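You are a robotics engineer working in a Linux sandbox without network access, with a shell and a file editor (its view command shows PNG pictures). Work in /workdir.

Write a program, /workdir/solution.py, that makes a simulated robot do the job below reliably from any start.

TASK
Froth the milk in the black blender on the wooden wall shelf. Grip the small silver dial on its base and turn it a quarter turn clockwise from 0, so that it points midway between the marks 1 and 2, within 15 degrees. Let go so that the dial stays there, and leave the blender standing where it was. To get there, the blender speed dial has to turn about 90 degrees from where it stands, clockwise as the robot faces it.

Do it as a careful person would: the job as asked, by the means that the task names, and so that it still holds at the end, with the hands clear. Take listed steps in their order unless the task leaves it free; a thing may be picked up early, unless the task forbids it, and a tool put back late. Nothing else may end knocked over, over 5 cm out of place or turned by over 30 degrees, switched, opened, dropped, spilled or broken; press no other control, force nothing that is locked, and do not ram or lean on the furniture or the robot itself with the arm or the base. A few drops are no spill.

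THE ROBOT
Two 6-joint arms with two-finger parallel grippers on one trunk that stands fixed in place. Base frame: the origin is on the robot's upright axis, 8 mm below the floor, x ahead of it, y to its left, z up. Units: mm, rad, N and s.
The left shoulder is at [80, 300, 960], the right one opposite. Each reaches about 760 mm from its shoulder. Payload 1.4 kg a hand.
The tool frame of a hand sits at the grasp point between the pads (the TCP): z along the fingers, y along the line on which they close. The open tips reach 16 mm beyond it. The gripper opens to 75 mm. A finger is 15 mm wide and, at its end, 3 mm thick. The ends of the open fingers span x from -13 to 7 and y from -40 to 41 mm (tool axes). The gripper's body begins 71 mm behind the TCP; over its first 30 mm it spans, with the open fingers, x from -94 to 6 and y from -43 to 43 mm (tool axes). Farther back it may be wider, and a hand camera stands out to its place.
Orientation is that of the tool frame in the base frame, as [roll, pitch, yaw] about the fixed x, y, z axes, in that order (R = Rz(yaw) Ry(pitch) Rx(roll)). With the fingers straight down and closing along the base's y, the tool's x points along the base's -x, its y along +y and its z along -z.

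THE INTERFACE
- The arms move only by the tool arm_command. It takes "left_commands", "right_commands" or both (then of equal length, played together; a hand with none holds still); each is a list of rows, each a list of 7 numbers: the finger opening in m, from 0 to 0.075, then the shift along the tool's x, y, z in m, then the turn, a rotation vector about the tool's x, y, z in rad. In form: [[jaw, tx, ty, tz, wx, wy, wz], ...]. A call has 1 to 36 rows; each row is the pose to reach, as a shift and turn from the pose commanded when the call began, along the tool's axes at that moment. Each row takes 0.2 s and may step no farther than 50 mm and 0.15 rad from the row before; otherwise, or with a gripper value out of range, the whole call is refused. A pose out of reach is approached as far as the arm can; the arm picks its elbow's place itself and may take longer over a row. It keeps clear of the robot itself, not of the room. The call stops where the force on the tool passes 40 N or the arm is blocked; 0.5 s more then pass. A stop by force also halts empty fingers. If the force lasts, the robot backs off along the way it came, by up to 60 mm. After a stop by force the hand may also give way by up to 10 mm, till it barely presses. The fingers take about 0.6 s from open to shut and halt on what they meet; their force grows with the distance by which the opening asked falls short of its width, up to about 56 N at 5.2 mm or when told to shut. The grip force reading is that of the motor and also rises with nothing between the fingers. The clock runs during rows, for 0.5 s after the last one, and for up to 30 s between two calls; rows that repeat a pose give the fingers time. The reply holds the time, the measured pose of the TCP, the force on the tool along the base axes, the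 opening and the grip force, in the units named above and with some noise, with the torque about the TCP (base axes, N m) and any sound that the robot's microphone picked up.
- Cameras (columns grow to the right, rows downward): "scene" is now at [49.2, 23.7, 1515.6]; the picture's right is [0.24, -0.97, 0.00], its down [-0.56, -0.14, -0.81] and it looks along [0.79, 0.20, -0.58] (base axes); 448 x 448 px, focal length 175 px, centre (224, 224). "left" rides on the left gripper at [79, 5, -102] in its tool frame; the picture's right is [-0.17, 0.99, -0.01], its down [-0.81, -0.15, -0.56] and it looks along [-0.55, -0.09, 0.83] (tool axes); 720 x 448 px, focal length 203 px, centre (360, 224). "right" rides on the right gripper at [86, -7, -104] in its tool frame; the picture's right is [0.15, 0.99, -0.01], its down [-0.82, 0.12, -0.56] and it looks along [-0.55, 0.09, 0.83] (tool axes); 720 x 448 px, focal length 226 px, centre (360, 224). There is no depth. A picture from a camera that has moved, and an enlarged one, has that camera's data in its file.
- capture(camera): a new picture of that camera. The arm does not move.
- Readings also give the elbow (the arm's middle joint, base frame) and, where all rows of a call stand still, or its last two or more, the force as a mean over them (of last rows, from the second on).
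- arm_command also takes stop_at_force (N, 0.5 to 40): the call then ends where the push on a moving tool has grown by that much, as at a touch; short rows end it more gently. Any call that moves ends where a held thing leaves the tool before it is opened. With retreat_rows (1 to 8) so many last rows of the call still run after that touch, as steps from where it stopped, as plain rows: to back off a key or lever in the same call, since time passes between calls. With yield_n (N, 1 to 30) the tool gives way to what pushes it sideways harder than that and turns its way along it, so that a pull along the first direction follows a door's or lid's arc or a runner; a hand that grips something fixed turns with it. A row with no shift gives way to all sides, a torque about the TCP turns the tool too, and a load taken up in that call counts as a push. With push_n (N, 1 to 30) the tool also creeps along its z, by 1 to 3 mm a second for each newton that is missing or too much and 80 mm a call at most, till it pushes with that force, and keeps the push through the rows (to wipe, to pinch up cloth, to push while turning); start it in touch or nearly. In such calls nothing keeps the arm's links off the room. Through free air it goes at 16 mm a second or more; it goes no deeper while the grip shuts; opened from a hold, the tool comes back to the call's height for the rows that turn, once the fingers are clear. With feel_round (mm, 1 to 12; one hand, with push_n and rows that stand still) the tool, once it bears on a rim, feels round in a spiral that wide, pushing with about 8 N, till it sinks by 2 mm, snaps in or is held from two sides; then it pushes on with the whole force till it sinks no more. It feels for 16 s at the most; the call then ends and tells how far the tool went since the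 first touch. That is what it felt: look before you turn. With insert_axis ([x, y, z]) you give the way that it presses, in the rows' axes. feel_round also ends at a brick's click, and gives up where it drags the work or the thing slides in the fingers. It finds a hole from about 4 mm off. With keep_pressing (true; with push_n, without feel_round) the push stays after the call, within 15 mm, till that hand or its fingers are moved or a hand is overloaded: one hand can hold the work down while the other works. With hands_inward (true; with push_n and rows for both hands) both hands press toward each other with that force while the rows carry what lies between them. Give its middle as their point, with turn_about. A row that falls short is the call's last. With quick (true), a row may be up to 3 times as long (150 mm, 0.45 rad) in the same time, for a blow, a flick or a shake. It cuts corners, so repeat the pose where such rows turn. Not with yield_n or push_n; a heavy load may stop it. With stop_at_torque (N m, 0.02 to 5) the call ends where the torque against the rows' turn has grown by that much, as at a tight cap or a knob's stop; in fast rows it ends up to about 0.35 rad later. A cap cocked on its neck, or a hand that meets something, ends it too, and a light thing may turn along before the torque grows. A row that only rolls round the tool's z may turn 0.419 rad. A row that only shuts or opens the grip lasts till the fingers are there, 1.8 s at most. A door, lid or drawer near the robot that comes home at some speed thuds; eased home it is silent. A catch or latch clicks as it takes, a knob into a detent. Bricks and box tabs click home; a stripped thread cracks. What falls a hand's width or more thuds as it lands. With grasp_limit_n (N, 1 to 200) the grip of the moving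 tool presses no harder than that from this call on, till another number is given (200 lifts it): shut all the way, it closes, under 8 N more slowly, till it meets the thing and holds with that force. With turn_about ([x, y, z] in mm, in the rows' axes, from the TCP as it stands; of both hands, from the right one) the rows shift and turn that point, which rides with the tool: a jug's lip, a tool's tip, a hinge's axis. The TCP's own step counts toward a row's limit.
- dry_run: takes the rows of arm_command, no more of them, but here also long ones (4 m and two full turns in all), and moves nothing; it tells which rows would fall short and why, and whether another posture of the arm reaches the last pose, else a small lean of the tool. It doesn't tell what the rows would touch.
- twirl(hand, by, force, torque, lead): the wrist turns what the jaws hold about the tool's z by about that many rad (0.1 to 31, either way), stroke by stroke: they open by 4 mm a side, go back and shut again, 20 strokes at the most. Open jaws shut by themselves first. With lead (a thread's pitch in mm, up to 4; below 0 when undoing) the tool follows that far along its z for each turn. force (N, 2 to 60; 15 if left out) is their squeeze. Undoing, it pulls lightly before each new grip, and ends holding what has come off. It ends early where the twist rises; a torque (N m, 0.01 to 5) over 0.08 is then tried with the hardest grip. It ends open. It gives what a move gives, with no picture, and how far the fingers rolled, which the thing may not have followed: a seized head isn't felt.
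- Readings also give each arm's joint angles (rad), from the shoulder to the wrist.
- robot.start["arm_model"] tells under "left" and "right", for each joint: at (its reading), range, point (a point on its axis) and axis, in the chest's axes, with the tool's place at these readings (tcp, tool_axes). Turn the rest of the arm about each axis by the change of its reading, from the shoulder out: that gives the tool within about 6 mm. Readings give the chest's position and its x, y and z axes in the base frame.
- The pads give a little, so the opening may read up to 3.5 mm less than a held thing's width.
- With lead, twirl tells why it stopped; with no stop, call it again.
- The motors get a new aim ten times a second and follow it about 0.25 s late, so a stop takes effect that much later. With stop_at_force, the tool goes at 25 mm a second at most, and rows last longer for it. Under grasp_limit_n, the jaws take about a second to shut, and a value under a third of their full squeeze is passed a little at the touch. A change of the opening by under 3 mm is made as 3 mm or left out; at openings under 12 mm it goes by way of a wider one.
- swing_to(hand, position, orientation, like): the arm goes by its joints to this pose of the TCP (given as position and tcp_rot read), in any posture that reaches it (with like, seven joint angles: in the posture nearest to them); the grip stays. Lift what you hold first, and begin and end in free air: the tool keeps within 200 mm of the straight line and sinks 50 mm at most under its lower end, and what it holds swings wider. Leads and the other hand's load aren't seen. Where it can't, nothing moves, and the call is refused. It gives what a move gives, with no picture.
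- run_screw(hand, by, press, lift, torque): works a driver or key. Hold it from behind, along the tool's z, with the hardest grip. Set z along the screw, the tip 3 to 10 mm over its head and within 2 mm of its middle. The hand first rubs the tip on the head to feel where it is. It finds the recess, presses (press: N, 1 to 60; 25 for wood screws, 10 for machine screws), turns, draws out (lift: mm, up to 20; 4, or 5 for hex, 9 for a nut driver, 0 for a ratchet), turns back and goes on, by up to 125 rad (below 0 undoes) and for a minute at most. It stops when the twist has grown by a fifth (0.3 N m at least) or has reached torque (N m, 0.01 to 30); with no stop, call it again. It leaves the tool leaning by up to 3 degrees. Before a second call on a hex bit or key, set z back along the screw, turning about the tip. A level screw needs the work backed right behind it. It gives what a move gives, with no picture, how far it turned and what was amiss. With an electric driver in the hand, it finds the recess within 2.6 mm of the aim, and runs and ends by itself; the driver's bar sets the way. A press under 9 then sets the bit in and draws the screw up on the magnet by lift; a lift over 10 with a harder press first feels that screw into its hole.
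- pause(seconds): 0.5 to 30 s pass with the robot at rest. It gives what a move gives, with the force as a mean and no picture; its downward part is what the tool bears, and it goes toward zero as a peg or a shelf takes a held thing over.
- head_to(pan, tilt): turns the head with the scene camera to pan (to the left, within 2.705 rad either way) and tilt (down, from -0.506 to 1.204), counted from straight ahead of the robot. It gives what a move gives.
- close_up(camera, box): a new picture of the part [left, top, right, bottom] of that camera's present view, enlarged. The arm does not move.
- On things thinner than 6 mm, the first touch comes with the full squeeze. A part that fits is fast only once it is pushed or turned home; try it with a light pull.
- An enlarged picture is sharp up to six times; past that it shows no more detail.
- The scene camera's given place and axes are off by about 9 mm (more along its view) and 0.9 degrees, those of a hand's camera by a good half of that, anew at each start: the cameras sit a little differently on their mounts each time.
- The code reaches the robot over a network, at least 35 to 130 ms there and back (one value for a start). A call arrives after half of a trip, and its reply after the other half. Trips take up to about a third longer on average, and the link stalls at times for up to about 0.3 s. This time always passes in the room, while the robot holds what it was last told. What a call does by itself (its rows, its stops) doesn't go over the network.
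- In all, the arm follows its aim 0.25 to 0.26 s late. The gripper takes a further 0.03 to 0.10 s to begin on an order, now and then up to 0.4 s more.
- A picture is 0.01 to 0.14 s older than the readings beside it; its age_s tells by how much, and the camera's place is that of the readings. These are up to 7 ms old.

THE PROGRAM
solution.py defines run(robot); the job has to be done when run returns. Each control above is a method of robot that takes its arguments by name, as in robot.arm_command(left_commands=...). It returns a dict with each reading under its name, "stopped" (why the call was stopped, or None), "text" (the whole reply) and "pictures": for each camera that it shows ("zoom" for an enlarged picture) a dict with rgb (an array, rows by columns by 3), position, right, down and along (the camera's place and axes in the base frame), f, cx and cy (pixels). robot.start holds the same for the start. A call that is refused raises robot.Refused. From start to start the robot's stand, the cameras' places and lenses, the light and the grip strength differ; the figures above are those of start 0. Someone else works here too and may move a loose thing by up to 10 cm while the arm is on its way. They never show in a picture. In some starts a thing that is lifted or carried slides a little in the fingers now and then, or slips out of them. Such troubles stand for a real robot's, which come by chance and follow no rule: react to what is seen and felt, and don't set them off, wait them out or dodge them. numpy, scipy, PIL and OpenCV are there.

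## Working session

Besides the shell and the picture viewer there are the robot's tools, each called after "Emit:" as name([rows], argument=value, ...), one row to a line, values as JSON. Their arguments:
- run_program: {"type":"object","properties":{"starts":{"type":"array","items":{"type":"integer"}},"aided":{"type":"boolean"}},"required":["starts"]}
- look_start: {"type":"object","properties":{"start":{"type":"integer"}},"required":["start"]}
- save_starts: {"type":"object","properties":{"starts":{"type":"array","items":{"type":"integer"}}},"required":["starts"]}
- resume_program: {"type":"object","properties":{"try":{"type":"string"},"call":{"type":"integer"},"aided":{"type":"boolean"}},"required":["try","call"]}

Start 0 reads:
time: 0.0
left_position: [396.8, 300.3, 885.9]
left_tcp_rot: [3.137, 0.0, 3.134]
left_contact_force: [0.9, 0.2, -0.7]
left_ft_torque: [0.02, 0.01, 0.01]
left_width: 74.9
left_grasp_force: 0.1
left_joint angles: [0.002, 0.464, 0.0, 1.627, 1.049, 1.576, -0.005]
left_elbow: [198.0, 300.0, 1195.8]
right_position: [306.8, -301.9, 884.7]
right_tcp_rot: [-3.138, 0.007, 3.141]
right_contact_force: [-0.6, -0.2, 0.2]
right_ft_torque: [0.0, 0.0, -0.01]
right_width: 74.9
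right_grasp_force: 0.1
right_joint angles: [-0.005, 0.138, 0.0, 2.065, 0.932, 1.574, -0.005]
right_elbow: [116.1, -300.1, 1221.0]
chest position: [0.1, -0.1, 960.1]
chest axes: [[1.0, 0.0, 0.0], [0.0, 1.0, 0.0], [0.0, 0.0, 1.0]]
head pan, tilt: [0.244, 0.62]
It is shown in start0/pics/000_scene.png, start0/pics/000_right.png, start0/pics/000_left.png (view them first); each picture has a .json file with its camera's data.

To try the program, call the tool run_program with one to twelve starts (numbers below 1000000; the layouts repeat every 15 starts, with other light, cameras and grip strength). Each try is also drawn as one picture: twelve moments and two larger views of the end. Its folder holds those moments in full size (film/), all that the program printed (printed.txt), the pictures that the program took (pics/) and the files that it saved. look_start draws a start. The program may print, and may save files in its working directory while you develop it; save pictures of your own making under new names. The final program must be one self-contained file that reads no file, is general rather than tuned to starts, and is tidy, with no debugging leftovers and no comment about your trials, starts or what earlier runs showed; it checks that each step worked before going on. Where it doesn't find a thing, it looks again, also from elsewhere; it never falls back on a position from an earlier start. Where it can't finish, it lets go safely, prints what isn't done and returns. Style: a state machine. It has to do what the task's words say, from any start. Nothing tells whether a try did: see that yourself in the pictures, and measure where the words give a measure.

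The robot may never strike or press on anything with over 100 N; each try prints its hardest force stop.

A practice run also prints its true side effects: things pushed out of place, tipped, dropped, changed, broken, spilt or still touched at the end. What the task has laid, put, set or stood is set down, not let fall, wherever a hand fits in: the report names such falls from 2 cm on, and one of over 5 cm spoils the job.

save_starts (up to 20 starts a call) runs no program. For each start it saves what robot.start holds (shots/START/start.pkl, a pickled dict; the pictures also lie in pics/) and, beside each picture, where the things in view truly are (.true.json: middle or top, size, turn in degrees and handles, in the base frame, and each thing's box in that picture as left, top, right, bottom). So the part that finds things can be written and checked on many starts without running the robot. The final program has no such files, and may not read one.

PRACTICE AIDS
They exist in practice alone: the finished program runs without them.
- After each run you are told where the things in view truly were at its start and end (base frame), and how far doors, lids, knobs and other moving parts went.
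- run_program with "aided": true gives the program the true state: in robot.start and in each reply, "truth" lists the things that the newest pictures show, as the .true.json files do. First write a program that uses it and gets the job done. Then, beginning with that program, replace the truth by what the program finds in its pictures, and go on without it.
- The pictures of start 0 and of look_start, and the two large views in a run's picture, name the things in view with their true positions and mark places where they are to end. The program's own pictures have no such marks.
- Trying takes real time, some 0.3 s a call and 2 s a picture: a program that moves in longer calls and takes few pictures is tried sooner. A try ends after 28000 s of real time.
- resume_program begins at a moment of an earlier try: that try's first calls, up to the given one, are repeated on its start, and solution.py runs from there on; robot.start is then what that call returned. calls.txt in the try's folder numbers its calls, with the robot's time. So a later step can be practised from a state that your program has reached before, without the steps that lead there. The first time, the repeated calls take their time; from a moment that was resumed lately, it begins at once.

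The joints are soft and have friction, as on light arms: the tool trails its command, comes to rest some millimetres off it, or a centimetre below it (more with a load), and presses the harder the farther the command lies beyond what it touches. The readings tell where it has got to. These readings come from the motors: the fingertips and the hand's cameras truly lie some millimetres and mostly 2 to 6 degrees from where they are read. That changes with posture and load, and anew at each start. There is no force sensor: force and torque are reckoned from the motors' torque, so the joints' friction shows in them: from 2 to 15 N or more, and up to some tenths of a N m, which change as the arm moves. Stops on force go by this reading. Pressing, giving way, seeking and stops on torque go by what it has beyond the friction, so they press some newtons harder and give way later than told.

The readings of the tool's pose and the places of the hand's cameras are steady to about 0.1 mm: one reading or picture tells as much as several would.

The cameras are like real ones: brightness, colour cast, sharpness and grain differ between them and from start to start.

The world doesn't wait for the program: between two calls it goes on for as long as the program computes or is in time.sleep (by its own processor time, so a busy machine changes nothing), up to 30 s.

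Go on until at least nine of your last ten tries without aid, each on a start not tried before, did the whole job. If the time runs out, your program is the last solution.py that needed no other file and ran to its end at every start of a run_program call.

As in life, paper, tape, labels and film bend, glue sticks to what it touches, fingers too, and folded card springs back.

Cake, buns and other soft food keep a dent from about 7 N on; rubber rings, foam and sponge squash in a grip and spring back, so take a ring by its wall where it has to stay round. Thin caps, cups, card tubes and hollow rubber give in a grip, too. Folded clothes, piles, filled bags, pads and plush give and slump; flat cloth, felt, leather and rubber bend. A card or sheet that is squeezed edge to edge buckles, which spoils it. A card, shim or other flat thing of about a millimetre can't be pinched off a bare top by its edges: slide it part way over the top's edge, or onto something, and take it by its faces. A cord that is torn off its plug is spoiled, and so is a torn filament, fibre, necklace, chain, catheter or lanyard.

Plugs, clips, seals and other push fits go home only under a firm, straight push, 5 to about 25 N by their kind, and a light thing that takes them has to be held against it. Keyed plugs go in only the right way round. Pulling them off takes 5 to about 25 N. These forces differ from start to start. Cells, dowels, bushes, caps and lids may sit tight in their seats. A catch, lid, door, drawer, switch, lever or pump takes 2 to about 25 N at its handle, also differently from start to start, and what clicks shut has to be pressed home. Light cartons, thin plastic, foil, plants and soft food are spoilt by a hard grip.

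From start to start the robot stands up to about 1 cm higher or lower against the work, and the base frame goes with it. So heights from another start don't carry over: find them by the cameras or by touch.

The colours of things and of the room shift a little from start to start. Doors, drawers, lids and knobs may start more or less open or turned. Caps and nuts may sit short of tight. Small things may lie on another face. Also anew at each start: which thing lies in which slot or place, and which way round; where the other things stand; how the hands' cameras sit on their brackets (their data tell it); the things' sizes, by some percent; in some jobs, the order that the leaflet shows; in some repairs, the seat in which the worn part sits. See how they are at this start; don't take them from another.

View /workdir/start0/pics/000_scene.png

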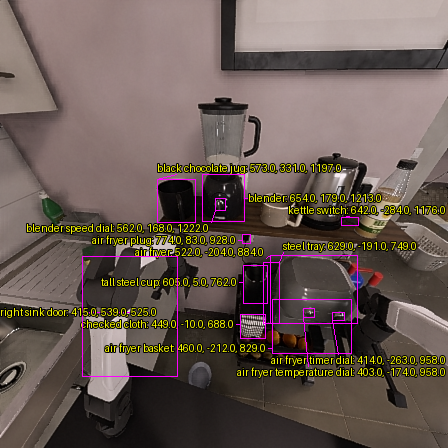

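View /workdir/start0/pics/000_left.png

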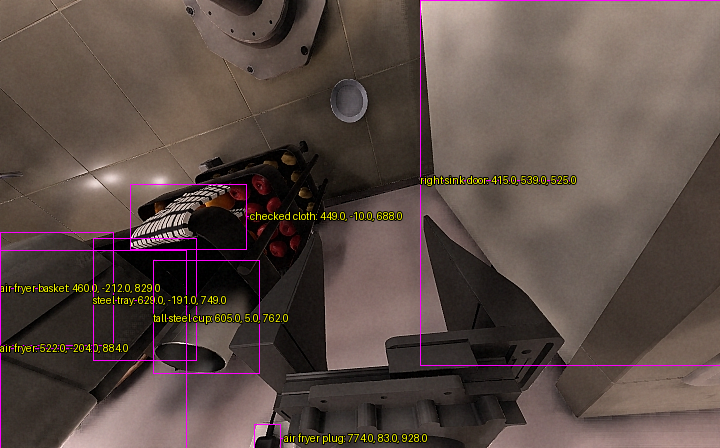

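View /workdir/start0/pics/000_right.png

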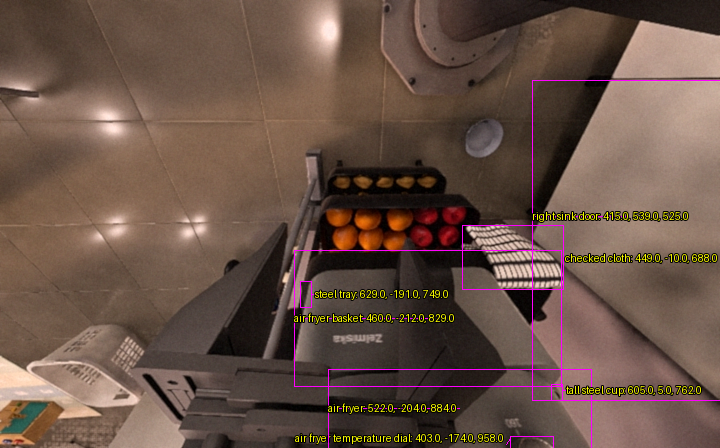

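```bash
cd /workdir; ls -laR . | head -50; for f in start0/pics/*.json; do echo $f; cat $f; echo; done; nproc; free -g; python3 -c "import cv2, scipy, numpy; print(cv2.__version__, scipy.__version__, numpy.__version__)"; pip list 2>/dev/null | head -50
```

```text
.:
total 16
drwxr-xr-x  4 agent agent 4096 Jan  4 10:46 .
drwxr-xr-x 22 root  root  4096 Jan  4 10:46 ..
drwxr-xr-x  2 agent agent 4096 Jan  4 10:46 pics
drwxr-xr-x  3 agent agent 4096 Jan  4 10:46 start0

./pics:
total 8
drwxr-xr-x 2 agent agent 4096 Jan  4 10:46 .
drwxr-xr-x 4 agent agent 4096 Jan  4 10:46 ..

./start0:
total 12
drwxr-xr-x 3 agent agent 4096 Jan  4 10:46 .
drwxr-xr-x 4 agent agent 4096 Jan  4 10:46 ..
drwxr-xr-x 2 agent agent 4096 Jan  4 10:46 pics

./start0/pics:
total 1244
drwxr-xr-x 2 agent agent   4096 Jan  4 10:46 .
drwxr-xr-x 3 agent agent   4096 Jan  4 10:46 ..
-rw-r--r-- 1 agent agent    196 Jan  1  1970 000_left.json
-rw-r--r-- 1 agent agent 486028 Jan  1  1970 000_left.png
-rw-r--r-- 1 agent agent    193 Jan  1  1970 000_right.json
-rw-r--r-- 1 agent agent 482609 Jan  1  1970 000_right.png
-rw-r--r-- 1 agent agent    193 Jan  1  1970 000_scene.json
-rw-r--r-- 1 agent agent 279717 Jan  1  1970 000_scene.png
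start0/pics/000_left.json
{"position": [315.0, 305.5, 988.1], "right": [0.1766, 0.9841, 0.0149], "down": [0.8139, -0.1545, 0.5601], "along": [0.5535, -0.0868, -0.8283], "f": 203.0, "cx": 360.0, "cy": 224.0, "age_s": 0.063}
start0/pics/000_right.json
{"position": [220.5, -307.3, 988.5], "right": [-0.1533, 0.9882, 0.002], "down": [0.8168, 0.1255, 0.563], "along": [0.556, 0.0879, -0.8265], "f": 226.4, "cx": 360.0, "cy": 224.0, "age_s": 0.072}
start0/pics/000_scene.json
{"position": [49.2, 23.7, 1515.6], "right": [0.2416, -0.9704, 0.0], "down": [-0.564, -0.1404, -0.8137], "along": [0.7896, 0.1966, -0.5813], "f": 175.4, "cx": 224.0, "cy": 224.0, "age_s": 0.083}
2
               total        used        free      shared  buff/cache   available
Mem:               3           0           3           0           0           3
Swap:              0           0           0
4.12.0 1.16.1 2.3.5
```

Emit:
save_starts(starts=[0,1,2,3,4,5,6,7,8,9,10,11,12,13,14,15,16,17,18,19])

```text
shots/0: start.pkl, pics/000_scene.true.json, pics/000_right.true.json, pics/000_left.true.json
shots/1: start.pkl, pics/000_scene.true.json, pics/000_right.true.json, pics/000_left.true.json
shots/2: start.pkl, pics/000_scene.true.json, pics/000_right.true.json, pics/000_left.true.json
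shots/3: start.pkl, pics/000_scene.true.json, pics/000_right.true.json, pics/000_left.true.json
shots/4: start.pkl, pics/000_scene.true.json, pics/000_right.true.json, pics/000_left.true.json
shots/5: start.pkl, pics/000_scene.true.json, pics/000_right.true.json, pics/000_left.true.json
shots/6: start.pkl, pics/000_scene.true.json, pics/000_right.true.json, pics/000_left.true.json
shots/7: start.pkl, pics/000_scene.true.json, pics/000_right.true.json, pics/000_left.true.json
shots/8: start.pkl, pics/000_scene.true.json, pics/000_right.true.json, pics/000_left.true.json
shots/9: start.pkl, pics/000_scene.true.json, pics/000_right.true.json, pics/000_left.true.json
shots/10: start.pkl, pics/000_scene.true.json, pics/000_right.true.json, pics/000_left.true.json
shots/11: start.pkl, pics/000_scene.true.json, pics/000_right.true.json, pics/000_left.true.json
shots/12: start.pkl, pics/000_scene.true.json, pics/000_right.true.json, pics/000_left.true.json
shots/13: start.pkl, pics/000_scene.true.json, pics/000_right.true.json, pics/000_left.true.json
shots/14: start.pkl, pics/000_scene.true.json, pics/000_right.true.json, pics/000_left.true.json
shots/15: start.pkl, pics/000_scene.true.json, pics/000_right.true.json, pics/000_left.true.json
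shots/16: start.pkl, pics/000_scene.true.json, pics/000_right.true.json, pics/000_left.true.json
shots/17: start.pkl, pics/000_scene.true.json, pics/000_right.true.json, pics/000_left.true.json
shots/18: start.pkl, pics/000_scene.true.json, pics/000_right.true.json, pics/000_left.true.json
shots/19: start.pkl, pics/000_scene.true.json, pics/000_right.true.json, pics/000_left.true.json
```

```bash
cd /workdir; ls shots/0 shots/0/pics; cat shots/0/pics/000_scene.true.json; python3 -c "
import pickle,pprint
d=pickle.load(open('shots/0/start.pkl','rb'))
for k,v in d.items():
    if k=='pictures':
        for c,p in v.items(): print(c,{a:(b if a!='rgb' else b.shape) for a,b in p.items()})
    else: print(k,':',v)
"
```

```text
shots/0:
pics
start.pkl

shots/0/pics:
000_left.json
000_left.png
000_left.true.json
000_right.json
000_right.png
000_right.true.json
000_scene.json
000_scene.png
000_scene.true.json
{"time_s": 0.0, "things": [{"name": "blender speed dial", "centre": [562.0, 168.0, 1222.0], "handles": [[563.0, 168.0, 1222.0]], "moves": "turns", "axis": [0.99, 0.12, -0.05], "pivot": [573.0, 169.0, 1222.0], "now": 0.0, "shut_open": [0.0, 120.0], "box": [215, 198, 225, 210]}, {"name": "air fryer timer dial", "centre": [414.0, -263.0, 958.0], "handles": [[413.0, -263.0, 958.0]], "moves": "turns", "axis": [0.99, 0.12, 0.0], "pivot": [421.0, -262.0, 958.0], "now": 0.0, "shut_open": [0.0, 270.0], "box": [332, 312, 344, 320]}, {"name": "air fryer temperature dial", "centre": [403.0, -174.0, 958.0], "handles": [[402.0, -174.0, 958.0]], "moves": "turns", "axis": [0.99, 0.12, 0.0], "pivot": [410.0, -173.0, 958.0], "now": 0.0, "shut_open": [0.0, 270.0], "box": [303, 308, 314, 317]}, {"name": "air fryer basket", "centre": [460.0, -212.0, 829.0], "handles": [[353.0, -225.0, 841.0]],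 "moves": "slides", "axis": [-0.99, -0.12, 0.0], "now": 0.0, "shut_open": [0.0, 125.0], "box": [272, 299, 351, 353]}, {"name": "air fryer", "centre": [522.0, -204.0, 884.0], "size": [250.0, 215.0, 270.0], "yaw": -83.0, "tilt": 0, "foot_top_z": [749.0, 1019.0], "box": [270, 255, 357, 323]}, {"name": "black chocolate jug", "centre": [573.0, 331.0, 1197.0], "size": [176.0, 123.0, 119.0], "yaw": -145.0, "tilt": 0, "foot_top_z": [1138.0, 1256.0], "handles": [[509.0, 286.0, 1205.0]], "box": [157, 179, 195, 222]}, {"name": "steel tray", "centre": [629.0, -191.0, 749.0], "size": [290.0, 336.0, 2.0], "yaw": -83.0, "tilt": 0, "foot_top_z": [748.0, 749.0], "box": [263, 262, 279, 323]}, {"name": "checked cloth", "centre": [449.0, -10.0, 688.0], "corners": [[424.0, 36.0, 729.0], [434.0, -57.0, 630.0], [468.0, -59.0, 728.0], [475.0, 43.0, 632.0]], "top_z": 757.0, "own_corners": [[434.0, 36.0, 634.0], [434.0, -57.0, 630.0], [470.0, -54.0, 634.0], [475.0, 43.0, 632.0]], "lies_open": 0.27, "box": [240, 314, 265, 338]}, {"name": "tall steel cup", "centre": [605.0, 5.0, 762.0], "size": [100.0, 95.0, 180.0], "yaw": 7.0, "tilt": 0, "foot_top_z": [672.0, 852.0], "box": [243, 265, 267, 303]}, {"name": "blender", "centre": [654.0, 179.0, 1213.0], "size": [170.0, 170.0, 150.0], "yaw": -83.0, "tilt": 0, "foot_top_z": [1138.0, 1289.0], "box": [202, 174, 244, 221]}, {"name": "air fryer plug", "centre": [774.0, 83.0, 928.0], "size": [36.0, 40.0, 43.0], "yaw": -83.0, "tilt": 90, "foot_top_z": [908.0, 948.0], "box": [242, 234, 250, 243]}, {"name": "right sink door", "centre": [415.0, 539.0, 525.0], "handles": [[161.0, 467.0, 738.0]], "moves": "turns", "axis": [0.0, 0.0, 1.0], "pivot": [714.0, 568.0, 8.0], "now": 0.0, "shut_open": [0.0, 54.0], "box": [82, 256, 177, 376]}, {"name": "kettle switch", "centre":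 [642.0, -284.0, 1176.0], "handles": [[639.0, -288.0, 1180.0]], "moves": "turns", "axis": [0.84, -0.55, 0.0], "pivot": [664.0, -251.0, 1176.0], "now": 0.0, "shut_open": [0.0, 14.0], "box": [341, 217, 358, 225]}]}stopped : None
text : time: 0.0
left_position: [396.8, 300.3, 885.9]
left_tcp_rot: [3.137, 0.0, 3.134]
left_contact_force: [0.9, 0.2, -0.7]
left_ft_torque: [0.02, 0.01, 0.01]
left_width: 74.9
left_grasp_force: 0.1
left_joint angles: [0.002, 0.464, 0.0, 1.627, 1.049, 1.576, -0.005]
left_elbow: [198.0, 300.0, 1195.8]
right_position: [306.8, -301.9, 884.7]
right_tcp_rot: [-3.138, 0.007, 3.141]
right_contact_force: [-0.6, -0.2, 0.2]
right_ft_torque: [0.0, 0.0, -0.01]
right_width: 74.9
right_grasp_force: 0.1
right_joint angles: [-0.005, 0.138, 0.0, 2.065, 0.932, 1.574, -0.005]
right_elbow: [116.1, -300.1, 1221.0]
chest position: [0.1, -0.1, 960.1]
chest axes: [[1.0, 0.0, 0.0], [0.0, 1.0, 0.0], [0.0, 0.0, 1.0]]
head pan, tilt: [0.244, 0.62]
time : 0.0
left_position : [396.8, 300.3, 885.9]
left_tcp_rot : [3.137, 0.0, 3.134]
left_contact_force : [0.9, 0.2, -0.7]
left_ft_torque : [0.02, 0.01, 0.01]
left_width : 74.9
left_grasp_force : 0.1
left_joint angles : [0.002, 0.464, 0.0, 1.627, 1.049, 1.576, -0.005]
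left_elbow : [198.0, 300.0, 1195.8]
right_position : [306.8, -301.9, 884.7]
right_tcp_rot : [-3.138, 0.007, 3.141]
right_contact_force : [-0.6, -0.2, 0.2]
right_ft_torque : [0.0, 0.0, -0.01]
right_width : 74.9
right_grasp_force : 0.1
right_joint angles : [-0.005, 0.138, 0.0, 2.065, 0.932, 1.574, -0.005]
right_elbow : [116.1, -300.1, 1221.0]
chest position : [0.1, -0.1, 960.1]
chest axes : [[1.0, 0.0, 0.0], [0.0, 1.0, 0.0], [0.0, 0.0, 1.0]]
head pan, tilt : [0.244, 0.62]
scene {'position': array([  49.2,   23.7, 1515.6]), 'right': array([ 0.2416, -0.9704,  0.    ]), 'down': array([-0.564 , -0.1404, -0.8137]), 'along': array([ 0.7896,  0.1966, -0.5813]), 'f': 175.4, 'cx': 224.0, 'cy': 224.0, 'age_s': 0.083, 'rgb': (448, 448, 3)}
right {'position': array([ 220.5, -307.3,  988.5]), 'right': array([-0.1533,  0.9882,  0.002 ]), 'down': array([0.8168, 0.1255, 0.563 ]), 'along': array([ 0.556 ,  0.0879, -0.8265]), 'f': 226.4, 'cx': 360.0, 'cy': 224.0, 'age_s': 0.072, 'rgb': (448, 720, 3)}
left {'position': array([315. , 305.5, 988.1]), 'right': array([0.1766, 0.9841, 0.0149]), 'down': array([ 0.8139, -0.1545,  0.5601]), 'along': array([ 0.5535, -0.0868, -0.8283]), 'f': 203.0, 'cx': 360.0, 'cy': 224.0, 'age_s': 0.063, 'rgb': (448, 720, 3)}
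arm_model : {'left': {'at': [0.00175, 0.46461, 0.0, 1.62734, 1.04894, 1.57586, -0.00489], 'range': [[-2.58309, 3.01942], [-1.53589, 2.05949], [0.0, 0.0], [0.03491, 3.05433], [-1.53589, 1.53589], [0.03491, 3.10669], [-2.05949, 2.05949]], 'point': [[60.0, 300.0, -40.9], [80.0, 299.9, 0.0], [80.0, 299.9, 0.0], [198.3, 299.7, 236.0], [440.6, 299.3, 166.1], [480.2, 299.3, 92.1], [440.7, 299.5, 56.8]], 'axis': [[0.0, 0.0, -1.0], [0.0018, 1.0, 0.0], [0.0, 0.0, 0.0], [0.0018, 1.0, 0.0], [0.0018, 1.0, 0.0], [1.0, -0.0018, 0.0007], [-0.0007, -0.005, 1.0]], 'slides': [False, False, False, False, False, False, False], 'tcp': [396.8, 300.4, -74.2], 'tool_axes': [[-1.0, 0.0066, -0.0006], [0.0066, 1.0, 0.005], [0.0007, 0.005, -1.0]]}, 'right': {'at': [-0.00436, 0.13788, 0.0, 2.0649, 0.93201, 1.57481, -0.00454], 'range': [[-2.58309, 3.01942], [-1.53589, 2.05949], [0.0, 0.0], [0.03491, 3.05433], [-1.53589, 1.53589], [0.03491, 3.10669], [-2.05949, 2.05949]], 'point': [[60.0, -300.0, -40.9], [80.0, -300.1, 0.0], [80.0, -300.1, 0.0], [116.3, -300.2, 261.5], [349.4, -301.2, 165.2], [389.4, -301.4, 91.4], [350.1, -301.4, 55.9]], 'axis': [[0.0, 0.0, 1.0], [0.0044, 1.0, 0.0], [0.0, 0.0, 0.0], [0.0044, 1.0, 0.0], [0.0044, 1.0, 0.0], [-1.0, 0.0044, -0.0067], [0.0067, -0.0041, -1.0]], 'slides': [False, False, False, False, False, False, False], 'tcp': [307.0, -302.0, -75.4], 'tool_axes': [[-1.0, -0.0001, -0.0067], [-0.0001, 1.0, -0.0041], [0.0067, -0.0041, -1.0]]}}
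```

```bash
cd /workdir; python3 -c "
import pickle,json,numpy as np
from PIL import Image
ims=[]
for s in range(20):
    d=pickle.load(open(f'shots/{s}/start.pkl','rb'))
    t=json.load(open(f'shots/{s}/pics/000_scene.true.json'))
    print(s,[ (k,d[k]) for k in d if k.startswith('head') or k.endswith('_position')])
    T=t if isinstance(t,list) else t.get('things',t)
    for x in (T if isinstance(T,list) else [dict(v,name=k) for k,v in T.items()]):
        if 'blender' in x['name']: print('   ',x)
    ims.append(d['pictures']['scene']['rgb'])
m=np.vstack([np.hstack(ims[i*4:i*4+4]) for i in range(4)])
Image.fromarray(m).save('pics/m_scene.png')
"
```

```text
0 [('left_position', [396.8, 300.3, 885.9]), ('right_position', [306.8, -301.9, 884.7]), ('head pan, tilt', [0.244, 0.62])]
    {'name': 'blender speed dial', 'centre': [562.0, 168.0, 1222.0], 'handles': [[563.0, 168.0, 1222.0]], 'moves': 'turns', 'axis': [0.99, 0.12, -0.05], 'pivot': [573.0, 169.0, 1222.0], 'now': 0.0, 'shut_open': [0.0, 120.0], 'box': [215, 198, 225, 210]}
    {'name': 'blender', 'centre': [654.0, 179.0, 1213.0], 'size': [170.0, 170.0, 150.0], 'yaw': -83.0, 'tilt': 0, 'foot_top_z': [1138.0, 1289.0], 'box': [202, 174, 244, 221]}
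1 [('left_position', [397.7, 299.2, 885.4]), ('right_position', [302.7, -300.5, 883.7]), ('head pan, tilt', [0.058, 0.527])]
    {'name': 'blender speed dial', 'centre': [589.0, 190.0, 1216.0], 'handles': [[590.0, 190.0, 1216.0]], 'moves': 'turns', 'axis': [1.0, 0.07, -0.05], 'pivot': [601.0, 191.0, 1216.0], 'now': 0.0, 'shut_open': [0.0, 120.0], 'box': [174, 215, 184, 225]}
    {'name': 'blender', 'centre': [682.0, 196.0, 1207.0], 'size': [170.0, 170.0, 150.0], 'yaw': -86.0, 'tilt': 0, 'foot_top_z': [1132.0, 1283.0], 'box': [163, 192, 204, 235]}
2 [('left_position', [396.6, 303.0, 885.6]), ('right_position', [302.7, -300.2, 884.1]), ('head pan, tilt', [0.066, 0.557])]
    {'name': 'blender speed dial', 'centre': [633.0, 148.0, 1215.0], 'handles': [[634.0, 148.0, 1215.0]], 'moves': 'turns', 'axis': [1.0, 0.06, -0.05], 'pivot': [644.0, 149.0, 1214.0], 'now': 0.0, 'shut_open': [0.0, 120.0], 'box': [185, 202, 197, 216]}
3 [('left_position', [397.8, 303.2, 887.3]), ('right_position', [380.1, -409.2, 885.9]), ('head pan, tilt', [0.134, 0.595])]
    {'name': 'blender speed dial', 'centre': [559.0, 165.0, 1205.0], 'handles': [[560.0, 165.0, 1205.0]], 'moves': 'turns', 'axis': [1.0, 0.0, -0.05], 'pivot': [571.0, 165.0, 1205.0], 'now': 0.0, 'shut_open': [0.0, 120.0], 'box': [191, 204, 203, 218]}
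    {'name': 'blender', 'centre': [652.0, 165.0, 1196.0], 'size': [170.0, 170.0, 150.0], 'yaw': -90.0, 'tilt': 0, 'foot_top_z': [1121.0, 1272.0], 'box': [178, 174, 229, 230]}
4 [('left_position', [397.6, 302.9, 884.7]), ('right_position', [308.1, -300.0, 884.3]), ('head pan, tilt', [0.351, 0.351])]
    {'name': 'blender speed dial', 'centre': [607.0, 201.0, 1221.0], 'handles': [[608.0, 201.0, 1221.0]], 'moves': 'turns', 'axis': [0.99, 0.1, -0.05], 'pivot': [618.0, 202.0, 1220.0], 'now': 0.0, 'shut_open': [0.0, 120.0], 'box': [233, 254, 246, 268]}
5 [('left_position', [399.8, 300.6, 887.7]), ('right_position', [378.6, -408.6, 885.9]), ('head pan, tilt', [0.284, 0.426])]
    {'name': 'blender speed dial', 'centre': [544.0, 181.0, 1209.0], 'handles': [[545.0, 181.0, 1209.0]], 'moves': 'turns', 'axis': [1.0, 0.03, -0.05], 'pivot': [556.0, 182.0, 1208.0], 'now': 0.0, 'shut_open': [0.0, 120.0], 'box': [217, 244, 227, 257]}
    {'name': 'blender', 'centre': [637.0, 184.0, 1200.0], 'size': [170.0, 170.0, 150.0], 'yaw': -88.0, 'tilt': 0, 'foot_top_z': [1124.0, 1275.0], 'box': [206, 220, 250, 268]}
6 [('left_position', [396.4, 298.4, 885.8]), ('right_position', [298.8, -247.0, 884.2]), ('head pan, tilt', [0.438, 0.433])]
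    {'name': 'blender speed dial', 'centre': [590.0, 138.0, 1208.0], 'handles': [[591.0, 138.0, 1208.0]], 'moves': 'turns', 'axis': [1.0, 0.04, -0.05], 'pivot': [602.0, 139.0, 1207.0], 'now': 0.0, 'shut_open': [0.0, 120.0], 'box': [264, 242, 275, 254]}
    {'name': 'blender', 'centre': [683.0, 142.0, 1199.0], 'size': [170.0, 170.0, 150.0], 'yaw': -88.0, 'tilt': 0, 'foot_top_z': [1123.0, 1274.0], 'box': [250, 216, 297, 266]}
7 [('left_position', [397.6, 303.4, 885.0]), ('right_position', [302.9, -298.1, 883.9]), ('head pan, tilt', [0.391, 0.483])]
    {'name': 'blender speed dial', 'centre': [607.0, 158.0, 1215.0], 'handles': [[608.0, 158.0, 1215.0]], 'moves': 'turns', 'axis': [1.0, 0.05, -0.05], 'pivot': [618.0, 158.0, 1214.0], 'now': 0.0, 'shut_open': [0.0, 120.0], 'box': [252, 226, 263, 239]}
8 [('left_position', [396.9, 301.5, 885.1]), ('right_position', [291.7, -377.6, 883.9]), ('head pan, tilt', [0.072, 0.635])]
    {'name': 'blender speed dial', 'centre': [597.0, 135.0, 1210.0], 'handles': [[598.0, 135.0, 1210.0]], 'moves': 'turns', 'axis': [1.0, -0.01, -0.05], 'pivot': [609.0, 135.0, 1209.0], 'now': 0.0, 'shut_open': [0.0, 120.0], 'box': [192, 193, 202, 206]}
9 [('left_position', [397.5, 302.0, 885.4]), ('right_position', [292.4, -378.0, 884.6]), ('head pan, tilt', [0.112, 0.616])]
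    {'name': 'blender speed dial', 'centre': [633.0, 128.0, 1214.0], 'handles': [[635.0, 128.0, 1214.0]], 'moves': 'turns', 'axis': [0.99, -0.12, -0.05], 'pivot': [645.0, 127.0, 1214.0], 'now': 0.0, 'shut_open': [0.0, 120.0], 'box': [199, 186, 211, 200]}
10 [('left_position', [398.6, 303.5, 886.2]), ('right_position', [376.9, -407.3, 885.9]), ('head pan, tilt', [0.415, 0.419])]
    {'name': 'blender speed dial', 'centre': [591.0, 149.0, 1213.0], 'handles': [[592.0, 149.0, 1213.0]], 'moves': 'turns', 'axis': [1.0, 0.03, -0.05], 'pivot': [603.0, 149.0, 1213.0], 'now': 0.0, 'shut_open': [0.0, 120.0], 'box': [263, 244, 275, 258]}
11 [('left_position', [396.8, 297.4, 885.6]), ('right_position', [308.9, -298.2, 884.9]), ('head pan, tilt', [0.021, 0.599])]
    {'name': 'blender speed dial', 'centre': [636.0, 103.0, 1220.0], 'handles': [[637.0, 103.0, 1220.0]], 'moves': 'turns', 'axis': [1.0, 0.01, -0.05], 'pivot': [647.0, 103.0, 1219.0], 'now': 0.0, 'shut_open': [0.0, 120.0], 'box': [191, 193, 201, 205]}
12 [('left_position', [396.5, 299.4, 884.9]), ('right_position', [303.6, -297.9, 884.0]), ('head pan, tilt', [0.215, 0.307])]
    {'name': 'blender speed dial', 'centre': [603.0, 187.0, 1219.0], 'handles': [[604.0, 187.0, 1219.0]], 'moves': 'turns', 'axis': [1.0, 0.08, -0.05], 'pivot': [615.0, 188.0, 1218.0], 'now': 0.0, 'shut_open': [0.0, 120.0], 'box': [209, 255, 218, 266]}
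13 [('left_position', [397.7, 297.9, 885.3]), ('right_position', [306.6, -298.1, 884.4]), ('head pan, tilt', [0.101, 0.401])]
    {'name': 'blender speed dial', 'centre': [641.0, 98.0, 1224.0], 'handles': [[642.0, 98.0, 1224.0]], 'moves': 'turns', 'axis': [1.0, 0.01, -0.05], 'pivot': [653.0, 98.0, 1224.0], 'now': 0.0, 'shut_open': [0.0, 120.0], 'box': [213, 235, 222, 246]}
14 [('left_position', [399.2, 303.0, 886.3]), ('right_position', [307.4, -298.7, 884.7]), ('head pan, tilt', [0.084, 0.368])]
    {'name': 'blender speed dial', 'centre': [594.0, 200.0, 1206.0], 'handles': [[595.0, 200.0, 1206.0]], 'moves': 'turns', 'axis': [0.99, 0.1, -0.05], 'pivot': [605.0, 201.0, 1205.0], 'now': 0.0, 'shut_open': [0.0, 120.0], 'box': [180, 249, 190, 261]}
    {'name': 'blender', 'centre': [686.0, 209.0, 1197.0], 'size': [170.0, 170.0, 150.0], 'yaw': -84.0, 'tilt': 0, 'foot_top_z': [1121.0, 1272.0], 'box': [168, 226, 210, 271]}
15 [('left_position', [397.1, 300.8, 885.3]), ('right_position', [307.1, -301.9, 884.6]), ('head pan, tilt', [0.492, 0.374])]
    {'name': 'blender speed dial', 'centre': [562.0, 168.0, 1222.0], 'handles': [[563.0, 168.0, 1222.0]], 'moves': 'turns', 'axis': [0.99, 0.12, -0.05], 'pivot': [573.0, 169.0, 1222.0], 'now': 0.0, 'shut_open': [0.0, 120.0], 'box': [263, 251, 274, 265]}
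    {'name': 'blender', 'centre': [654.0, 179.0, 1213.0], 'size': [170.0, 170.0, 150.0], 'yaw': -83.0, 'tilt': 0, 'foot_top_z': [1138.0, 1289.0], 'box': [247, 223, 298, 278]}
16 [('left_position', [397.7, 303.0, 885.5]), ('right_position', [302.8, -300.6, 884.1]), ('head pan, tilt', [0.096, 0.454])]
    {'name': 'blender speed dial', 'centre': [589.0, 190.0, 1216.0], 'handles': [[590.0, 190.0, 1216.0]], 'moves': 'turns', 'axis': [1.0, 0.07, -0.05], 'pivot': [601.0, 191.0, 1216.0], 'now': 0.0, 'shut_open': [0.0, 120.0], 'box': [183, 231, 193, 243]}
    {'name': 'blender', 'centre': [682.0, 196.0, 1207.0], 'size': [170.0, 170.0, 150.0], 'yaw': -86.0, 'tilt': 0, 'foot_top_z': [1132.0, 1283.0], 'box': [171, 207, 215, 254]}
17 [('left_position', [396.6, 302.9, 884.8]), ('right_position', [302.4, -300.2, 884.2]), ('head pan, tilt', [0.482, 0.597])]
    {'name': 'blender speed dial', 'centre': [633.0, 148.0, 1215.0], 'handles': [[634.0, 148.0, 1215.0]], 'moves': 'turns', 'axis': [1.0, 0.06, -0.05], 'pivot': [644.0, 149.0, 1214.0], 'now': 0.0, 'shut_open': [0.0, 120.0], 'box': [273, 200, 284, 211]}
18 [('left_position', [398.0, 299.8, 886.4]), ('right_position', [380.1, -409.1, 885.9]), ('head pan, tilt', [0.099, 0.375])]
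    {'name': 'blender speed dial', 'centre': [559.0, 165.0, 1205.0], 'handles': [[560.0, 165.0, 1205.0]], 'moves': 'turns', 'axis': [1.0, 0.0, -0.05], 'pivot': [571.0, 165.0, 1205.0], 'now': 0.0, 'shut_open': [0.0, 120.0], 'box': [189, 252, 199, 264]}
    {'name': 'blender', 'centre': [652.0, 165.0, 1196.0], 'size': [170.0, 170.0, 150.0], 'yaw': -90.0, 'tilt': 0, 'foot_top_z': [1121.0, 1272.0], 'box': [179, 228, 221, 274]}
19 [('left_position', [397.6, 303.0, 884.7]), ('right_position', [308.0, -300.1, 884.3]), ('head pan, tilt', [0.424, 0.653])]
    {'name': 'blender speed dial', 'centre': [607.0, 201.0, 1221.0], 'handles': [[608.0, 201.0, 1221.0]], 'moves': 'turns', 'axis': [0.99, 0.1, -0.05], 'pivot': [618.0, 202.0, 1220.0], 'now': 0.0, 'shut_open': [0.0, 120.0], 'box': [245, 175, 257, 189]}
```

View /workdir/pics/m_scene.png

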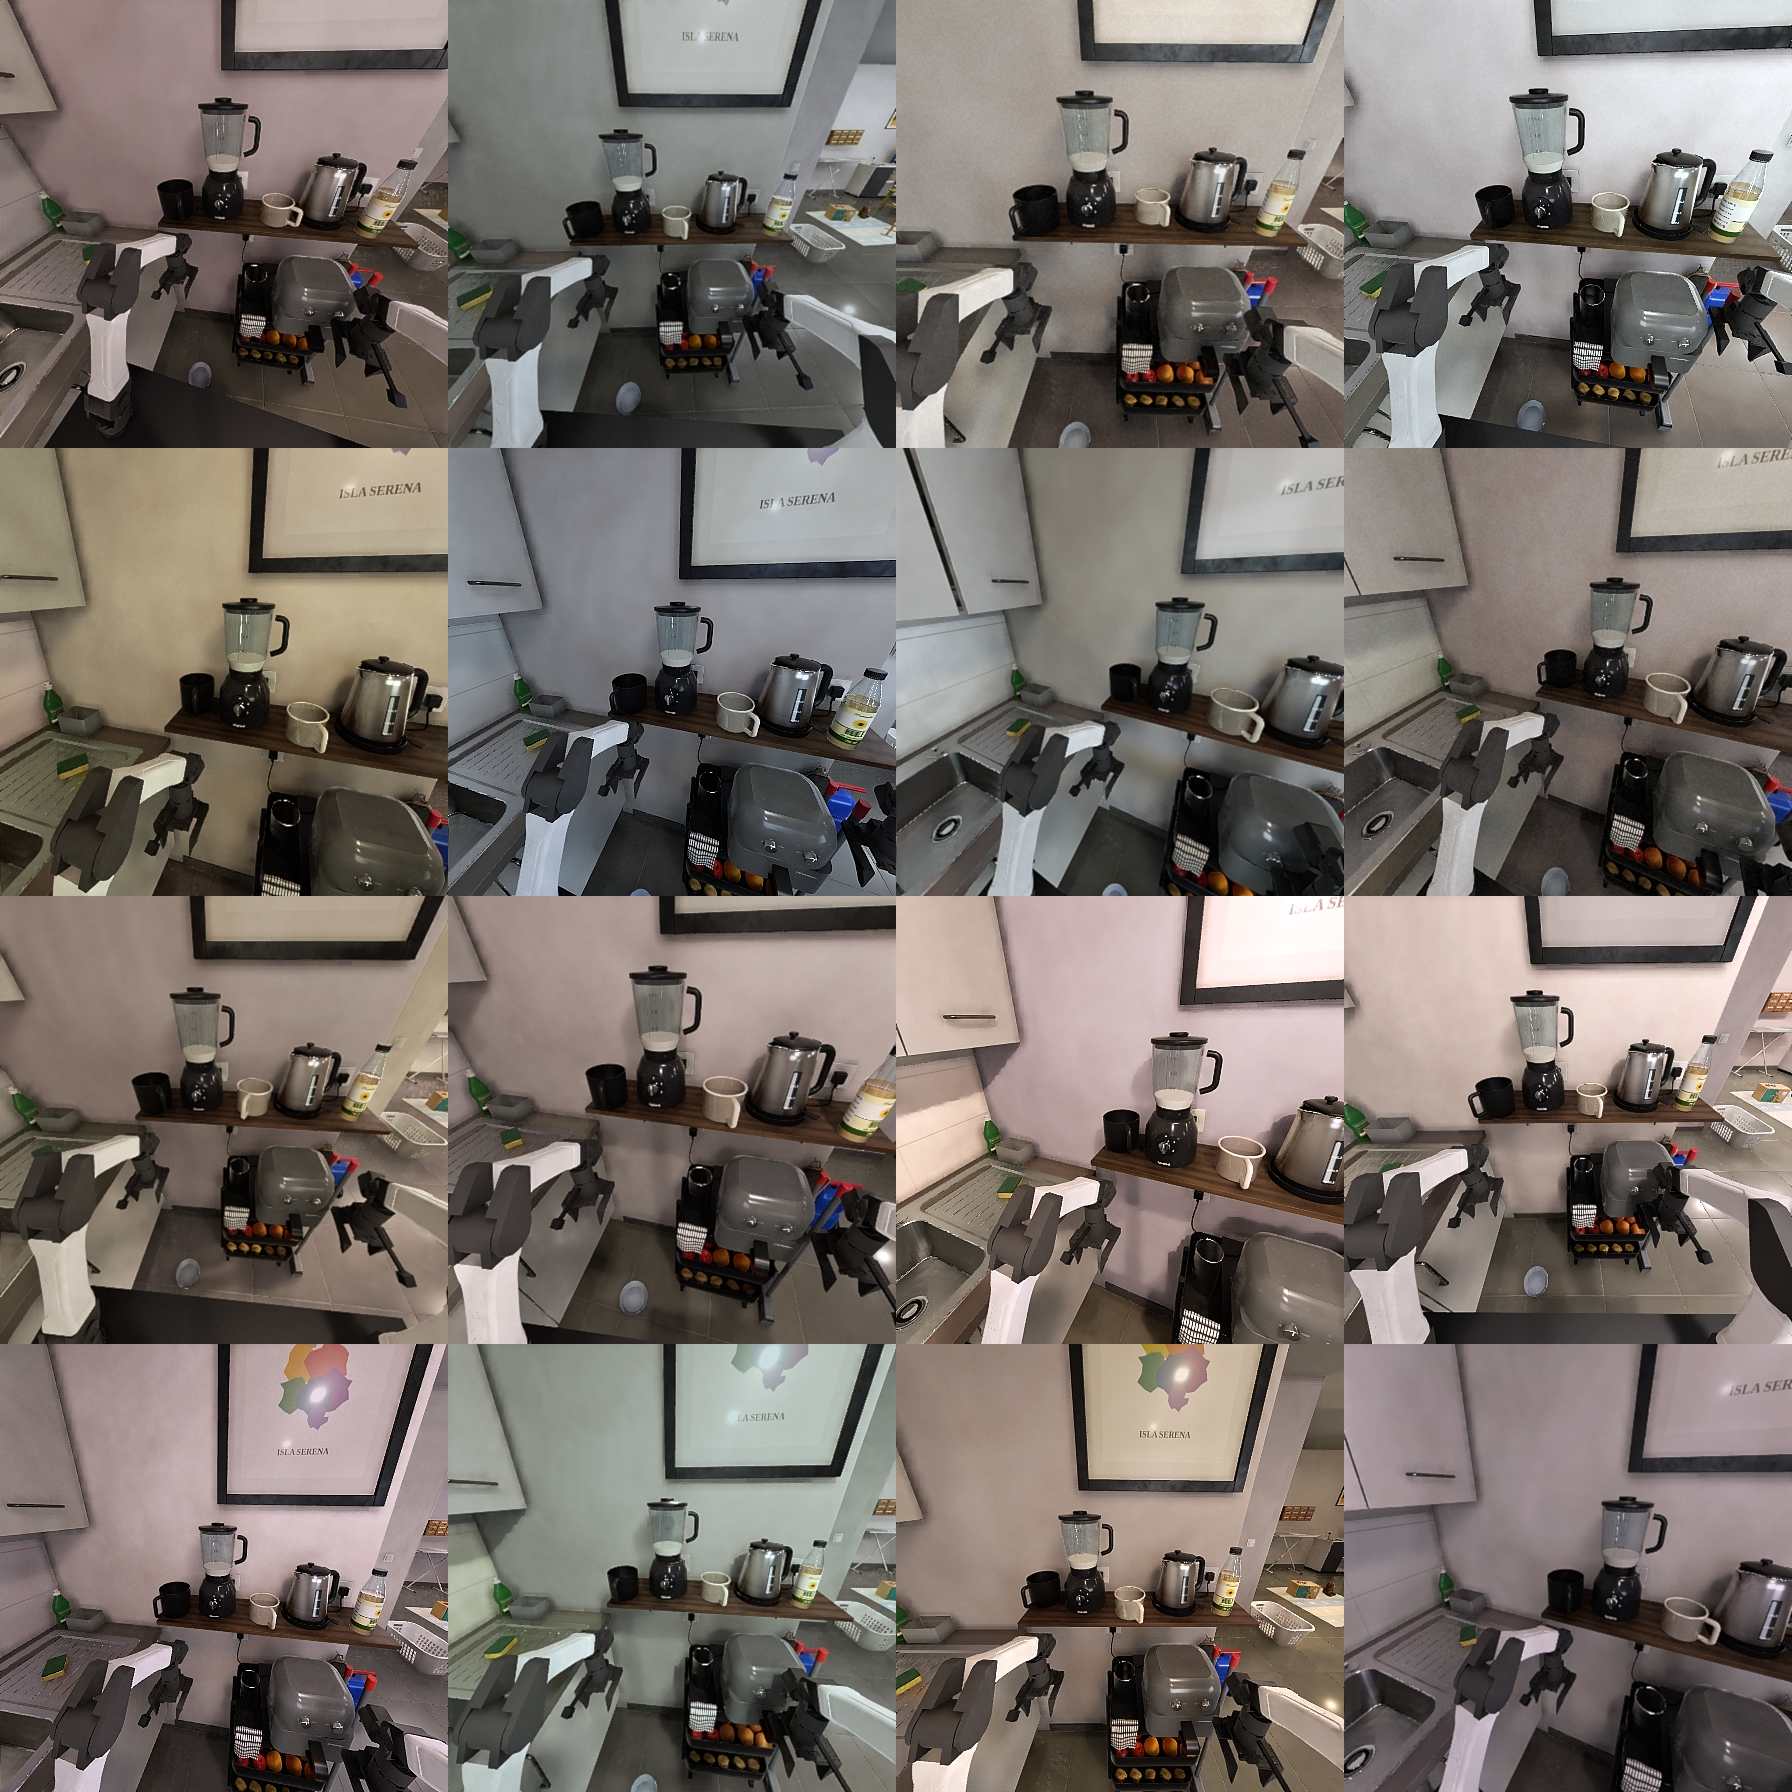

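```bash
mkdir -p /workdir/dev; cd /workdir; cat > dev/kin.py <<'E'
import numpy as np, pickle
from scipy.spatial.transform import Rotation as Rot
from scipy.optimize import least_squares
class Arm:
    def __init__(s,start,hand='left'):
        m=start['arm_model'][hand]; s.m=m
        s.at=np.array(m['at']); s.rng=np.array(m['range']); s.pt=np.array(m['point']); s.ax=np.array(m['axis'])
        s.tcp=np.array(m['tcp']); s.R=np.array(m['tool_axes']).T; s.c=np.array(start['chest position'])
        s.idx=[0,1,3,4,5,6]
    def fk(s,q,pts=False):
        R=np.eye(3); t=np.zeros(3); P=[]
        for i in s.idx:
            P.append(R@s.pt[i]+t+s.c)
            r=Rot.from_rotvec(s.ax[i]/np.linalg.norm(s.ax[i])*(q[i]-s.at[i])).as_matrix()
            t=R@(s.pt[i]-r@s.pt[i])+t; R=R@r
        if pts: return np.array(P)
        return R@s.tcp+t+s.c, R@s.R
    def ik(s,p,R,q0):
        def f(x):
            q=np.zeros(7); q[s.idx]=x
            pp,RR=s.fk(q)
            return np.r_[pp-p,200*Rot.from_matrix(RR@R.T).as_rotvec()]
        lo,hi=s.rng[s.idx].T
        r=least_squares(f,np.clip(np.array(q0)[s.idx],lo+1e-3,hi-1e-3),bounds=(lo,hi))
        q=np.zeros(7); q[s.idx]=r.x
        return q,np.linalg.norm(r.fun)
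def frame(z,roll=0):
    z=np.array(z,float); z/=np.linalg.norm(z)
    x=np.array([0,0,-1.]); x-=z*(x@z); x/=np.linalg.norm(x)
    return np.c_[x,np.cross(z,x),z]@Rot.from_rotvec([0,0,roll]).as_matrix()
if __name__=='__main__':
    np.set_printoptions(precision=2,suppress=True)
    st=pickle.load(open('shots/0/start.pkl','rb')); A=Arm(st)
    for d,ax in [((562,168,1222),(.99,.12,-.05)),((544,181,1209),(1,.03,-.05)),((641,98,1224),(1,0,-.05))]:
        for back in (200,150,100,0):
            for roll in (-90,-45,0,45,90):
                R=frame(ax,np.radians(roll)); p=np.array(d)-back*R[:,2]
                q,e=A.ik(p,R,[0,.4,0,1.6,-.5,1.57,0])
                print(d,back,roll,q,round(e,1),A.fk(q,True)[2])
E
python3 dev/kin.py
```

```text
(562, 168, 1222) 200 -90 [ 0.78 -0.6   0.    2.14  0.11  2.47  1.63] 0.0 [ -31.39  390.5  1178.19]
(562, 168, 1222) 200 -45 [ 0.81 -0.52  0.    1.97  0.2   2.5   0.85] 0.0 [ -16.06  380.61 1189.31]
(562, 168, 1222) 200 0 [ 0.89 -0.41  0.    1.86  0.21  2.58  0.08] 0.0 [   7.11  365.85 1202.48]
(562, 168, 1222) 200 45 [ 0.96 -0.33  0.    1.86  0.14  2.65 -0.69] 0.0 [  23.25  352.67 1210.25]
(562, 168, 1222) 200 90 [ 0.99 -0.31  0.    1.97  0.02  2.68 -1.47] 0.0 [  26.92  350.39 1211.54]
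(562, 168, 1222) 150 -90 [ 0.6  -0.47  0.    2.09  0.01  2.29  1.61] 0.0 [ -21.65  356.23 1195.61]
(562, 168, 1222) 150 -45 [ 0.64 -0.4   0.    1.93  0.11  2.33  0.83] 0.0 [  -6.98  349.87 1202.89]
(562, 168, 1222) 150 0 [ 0.73 -0.31  0.    1.81  0.14  2.42  0.06] 0.0 [  15.7   339.36 1211.87]
(562, 168, 1222) 150 45 [ 0.8  -0.23  0.    1.81  0.07  2.49 -0.72] 0.0 [  31.96  328.97 1217.07]
(562, 168, 1222) 150 90 [ 0.83 -0.22  0.    1.92 -0.05  2.52 -1.5 ] 0.0 [  35.67  326.77 1218.01]
(562, 168, 1222) 100 -90 [ 0.48 -0.32  0.    2.01 -0.06  2.17  1.6 ] 0.0 [   4.48  328.59 1210.84]
(562, 168, 1222) 100 -45 [ 0.51 -0.27  0.    1.85  0.05  2.2   0.82] 0.0 [  17.19  324.02 1214.85]
(562, 168, 1222) 100 0 [ 0.6  -0.18  0.    1.73  0.08  2.29  0.04] 0.0 [  37.59  315.18 1219.84]
(562, 168, 1222) 100 45 [ 0.67 -0.11  0.    1.73  0.03  2.36 -0.73] 0.0 [  52.46  305.95 1222.41]
(562, 168, 1222) 100 90 [ 0.71 -0.1   0.    1.84 -0.1   2.4  -1.52] 0.0 [  55.76  303.53 1222.84]
(562, 168, 1222) 0 -90 [ 0.32  0.01  0.    1.76 -0.14  2.01  1.59] 0.0 [  82.01  292.7  1224.07]
(562, 168, 1222) 0 -45 [ 0.35  0.05  0.    1.59 -0.02  2.04  0.81] 0.0 [  91.45  288.54 1223.75]
(562, 168, 1222) 0 0 [0.42 0.12 0.   1.46 0.04 2.11 0.03] 0.0 [ 107.42  278.7  1222.16]
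(562, 168, 1222) 0 45 [ 0.49  0.18  0.    1.45  0.    2.18 -0.75] 0.0 [ 118.39  268.76 1220.04]
(562, 168, 1222) 0 90 [ 0.52  0.19  0.    1.56 -0.12  2.21 -1.53] 0.0 [ 119.68  265.81 1219.57]
(544, 181, 1209) 200 -90 [ 0.63 -0.78  0.    2.25  0.17  2.23  1.61] 0.0 [ -73.95  398.32 1147.13]
(544, 181, 1209) 200 -45 [ 0.69 -0.7   0.    2.1   0.24  2.29  0.83] 0.0 [ -55.55  395.87 1161.83]
(544, 181, 1209) 200 0 [ 0.82 -0.6   0.    2.01  0.24  2.42  0.06] 0.0 [ -27.6   394.32 1178.11]
(544, 181, 1209) 200 45 [ 0.93 -0.53  0.    2.03  0.15  2.53 -0.71] 0.0 [  -7.71  390.18 1188.19]
(544, 181, 1209) 200 90 [ 0.97 -0.52  0.    2.15  0.03  2.57 -1.49] 0.0 [  -2.8   391.27 1189.33]
(544, 181, 1209) 150 -90 [ 0.47 -0.62  0.    2.22  0.03  2.07  1.6 ] 0.0 [ -58.86  360.02 1175.03]
(544, 181, 1209) 150 -45 [ 0.52 -0.56  0.    2.06  0.12  2.12  0.82] 0.0 [ -43.56  359.55 1184.16]
(544, 181, 1209) 150 0 [ 0.65 -0.47  0.    1.97  0.14  2.25  0.04] 0.0 [ -20.09  360.21 1195.06]
(544, 181, 1209) 150 45 [ 0.75 -0.41  0.    1.99  0.07  2.35 -0.74] 0.0 [  -2.45  358.25 1202.07]
(544, 181, 1209) 150 90 [ 0.79 -0.4   0.    2.1  -0.06  2.39 -1.52] 0.0 [   1.96  358.95 1203.23]
(544, 181, 1209) 100 -90 [ 0.37 -0.44  0.    2.14 -0.08  1.97  1.59] 0.0 [ -26.35  332.91 1198.9 ]
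(544, 181, 1209) 100 -45 [ 0.41 -0.4   0.    1.99  0.03  2.01  0.81] 0.0 [ -14.68  332.57 1203.75]
(544, 181, 1209) 100 0 [ 0.52 -0.33  0.    1.9   0.06  2.12  0.03] 0.0 [   4.08  332.08 1210.16]
(544, 181, 1209) 100 45 [ 0.62 -0.27  0.    1.91 -0.    2.22 -0.75] 0.0 [  18.59  329.55 1214.36]
(544, 181, 1209) 100 90 [ 0.66 -0.26  0.    2.02 -0.13  2.26 -1.53] 0.0 [  22.42  329.18 1215.26]
(544, 181, 1209) 0 -90 [ 0.25 -0.07  0.    1.89 -0.2   1.85  1.58] 0.0 [  60.5   299.75 1223.36]
(544, 181, 1209) 0 -45 [ 0.28 -0.05  0.    1.75 -0.07  1.88  0.8 ] 0.0 [  67.05  297.82 1223.78]
(544, 181, 1209) 0 0 [ 0.37  0.    0.    1.65 -0.02  1.97  0.02] 0.0 [  79.18  292.47 1224.09]
(544, 181, 1209) 0 45 [ 0.45  0.04  0.    1.65 -0.07  2.05 -0.76] 0.0 [  88.36  286.18 1223.84]
(544, 181, 1209) 0 90 [ 0.48  0.06  0.    1.76 -0.19  2.08 -1.54] 0.0 [  90.69  283.76 1223.69]
(641, 98, 1224) 200 -90 [ 0.63 -0.3   0.    1.97 -0.04  2.2   1.61] 0.0 [  14.19  333.55 1212.63]
(641, 98, 1224) 200 -45 [ 0.67 -0.24  0.    1.8   0.07  2.24  0.82] 0.0 [  26.6   326.25 1216.56]
(641, 98, 1224) 200 0 [ 0.75 -0.15  0.    1.68  0.11  2.32  0.05] 0.0 [  45.76  313.16 1221.11]
(641, 98, 1224) 200 45 [ 0.82 -0.08  0.    1.67  0.06  2.39 -0.73] 0.0 [  58.91  301.11 1223.2 ]
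(641, 98, 1224) 200 90 [ 0.85 -0.07  0.    1.78 -0.07  2.42 -1.51] 0.0 [  61.28  298.47 1223.47]
(641, 98, 1224) 150 -90 [ 0.54 -0.14  0.    1.86 -0.09  2.11  1.6 ] 0.0 [  45.83  308.34 1221.54]
(641, 98, 1224) 150 -45 [ 0.57 -0.09  0.    1.69  0.03  2.14  0.82] 0.0 [  56.67  302.04 1222.99]
(641, 98, 1224) 150 0 [ 0.65 -0.01  0.    1.56  0.08  2.22  0.04] 0.0 [  73.75  289.53 1224.07]
(641, 98, 1224) 150 45 [ 0.72  0.05  0.    1.55  0.03  2.29 -0.74] 0.0 [  85.21  277.88 1223.75]
(641, 98, 1224) 150 90 [ 0.75  0.06  0.    1.66 -0.09  2.32 -1.52] 0.0 [  86.73  275.13 1223.58]
(641, 98, 1224) 100 -90 [ 0.46  0.03  0.    1.72 -0.12  2.04  1.6 ] 0.0 [  84.06  287.83 1224.  ]
(641, 98, 1224) 100 -45 [0.49 0.07 0.   1.55 0.01 2.06 0.81] 0.0 [  93.84  281.64 1223.45]
(641, 98, 1224) 100 0 [0.57 0.15 0.   1.41 0.08 2.14 0.03] 0.0 [ 109.16  268.61 1221.31]
(641, 98, 1224) 100 45 [ 0.63  0.2   0.    1.39  0.04  2.2  -0.75] 0.0 [ 118.72  256.69 1218.75]
(641, 98, 1224) 100 90 [ 0.66  0.21  0.    1.51 -0.08  2.23 -1.53] 0.0 [ 118.88  253.94 1218.38]
(641, 98, 1224) 0 -90 [ 0.36  0.39  0.    1.3  -0.06  1.93  1.59] 0.0 [ 172.02  257.24 1204.51]
(641, 98, 1224) 0 -45 [0.39 0.44 0.   1.09 0.09 1.96 0.81] 0.0 [ 183.63  249.18 1198.43]
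(641, 98, 1224) 0 0 [0.45 0.54 0.   0.89 0.19 2.02 0.02] 0.0 [ 199.75  232.25 1186.85]
(641, 98, 1224) 0 45 [ 0.51  0.59  0.    0.86  0.17  2.08 -0.76] 0.0 [ 205.79  218.32 1179.39]
(641, 98, 1224) 0 90 [ 0.54  0.57  0.    1.03  0.03  2.11 -1.54] 0.0 [ 199.42  217.26 1182.65]
```

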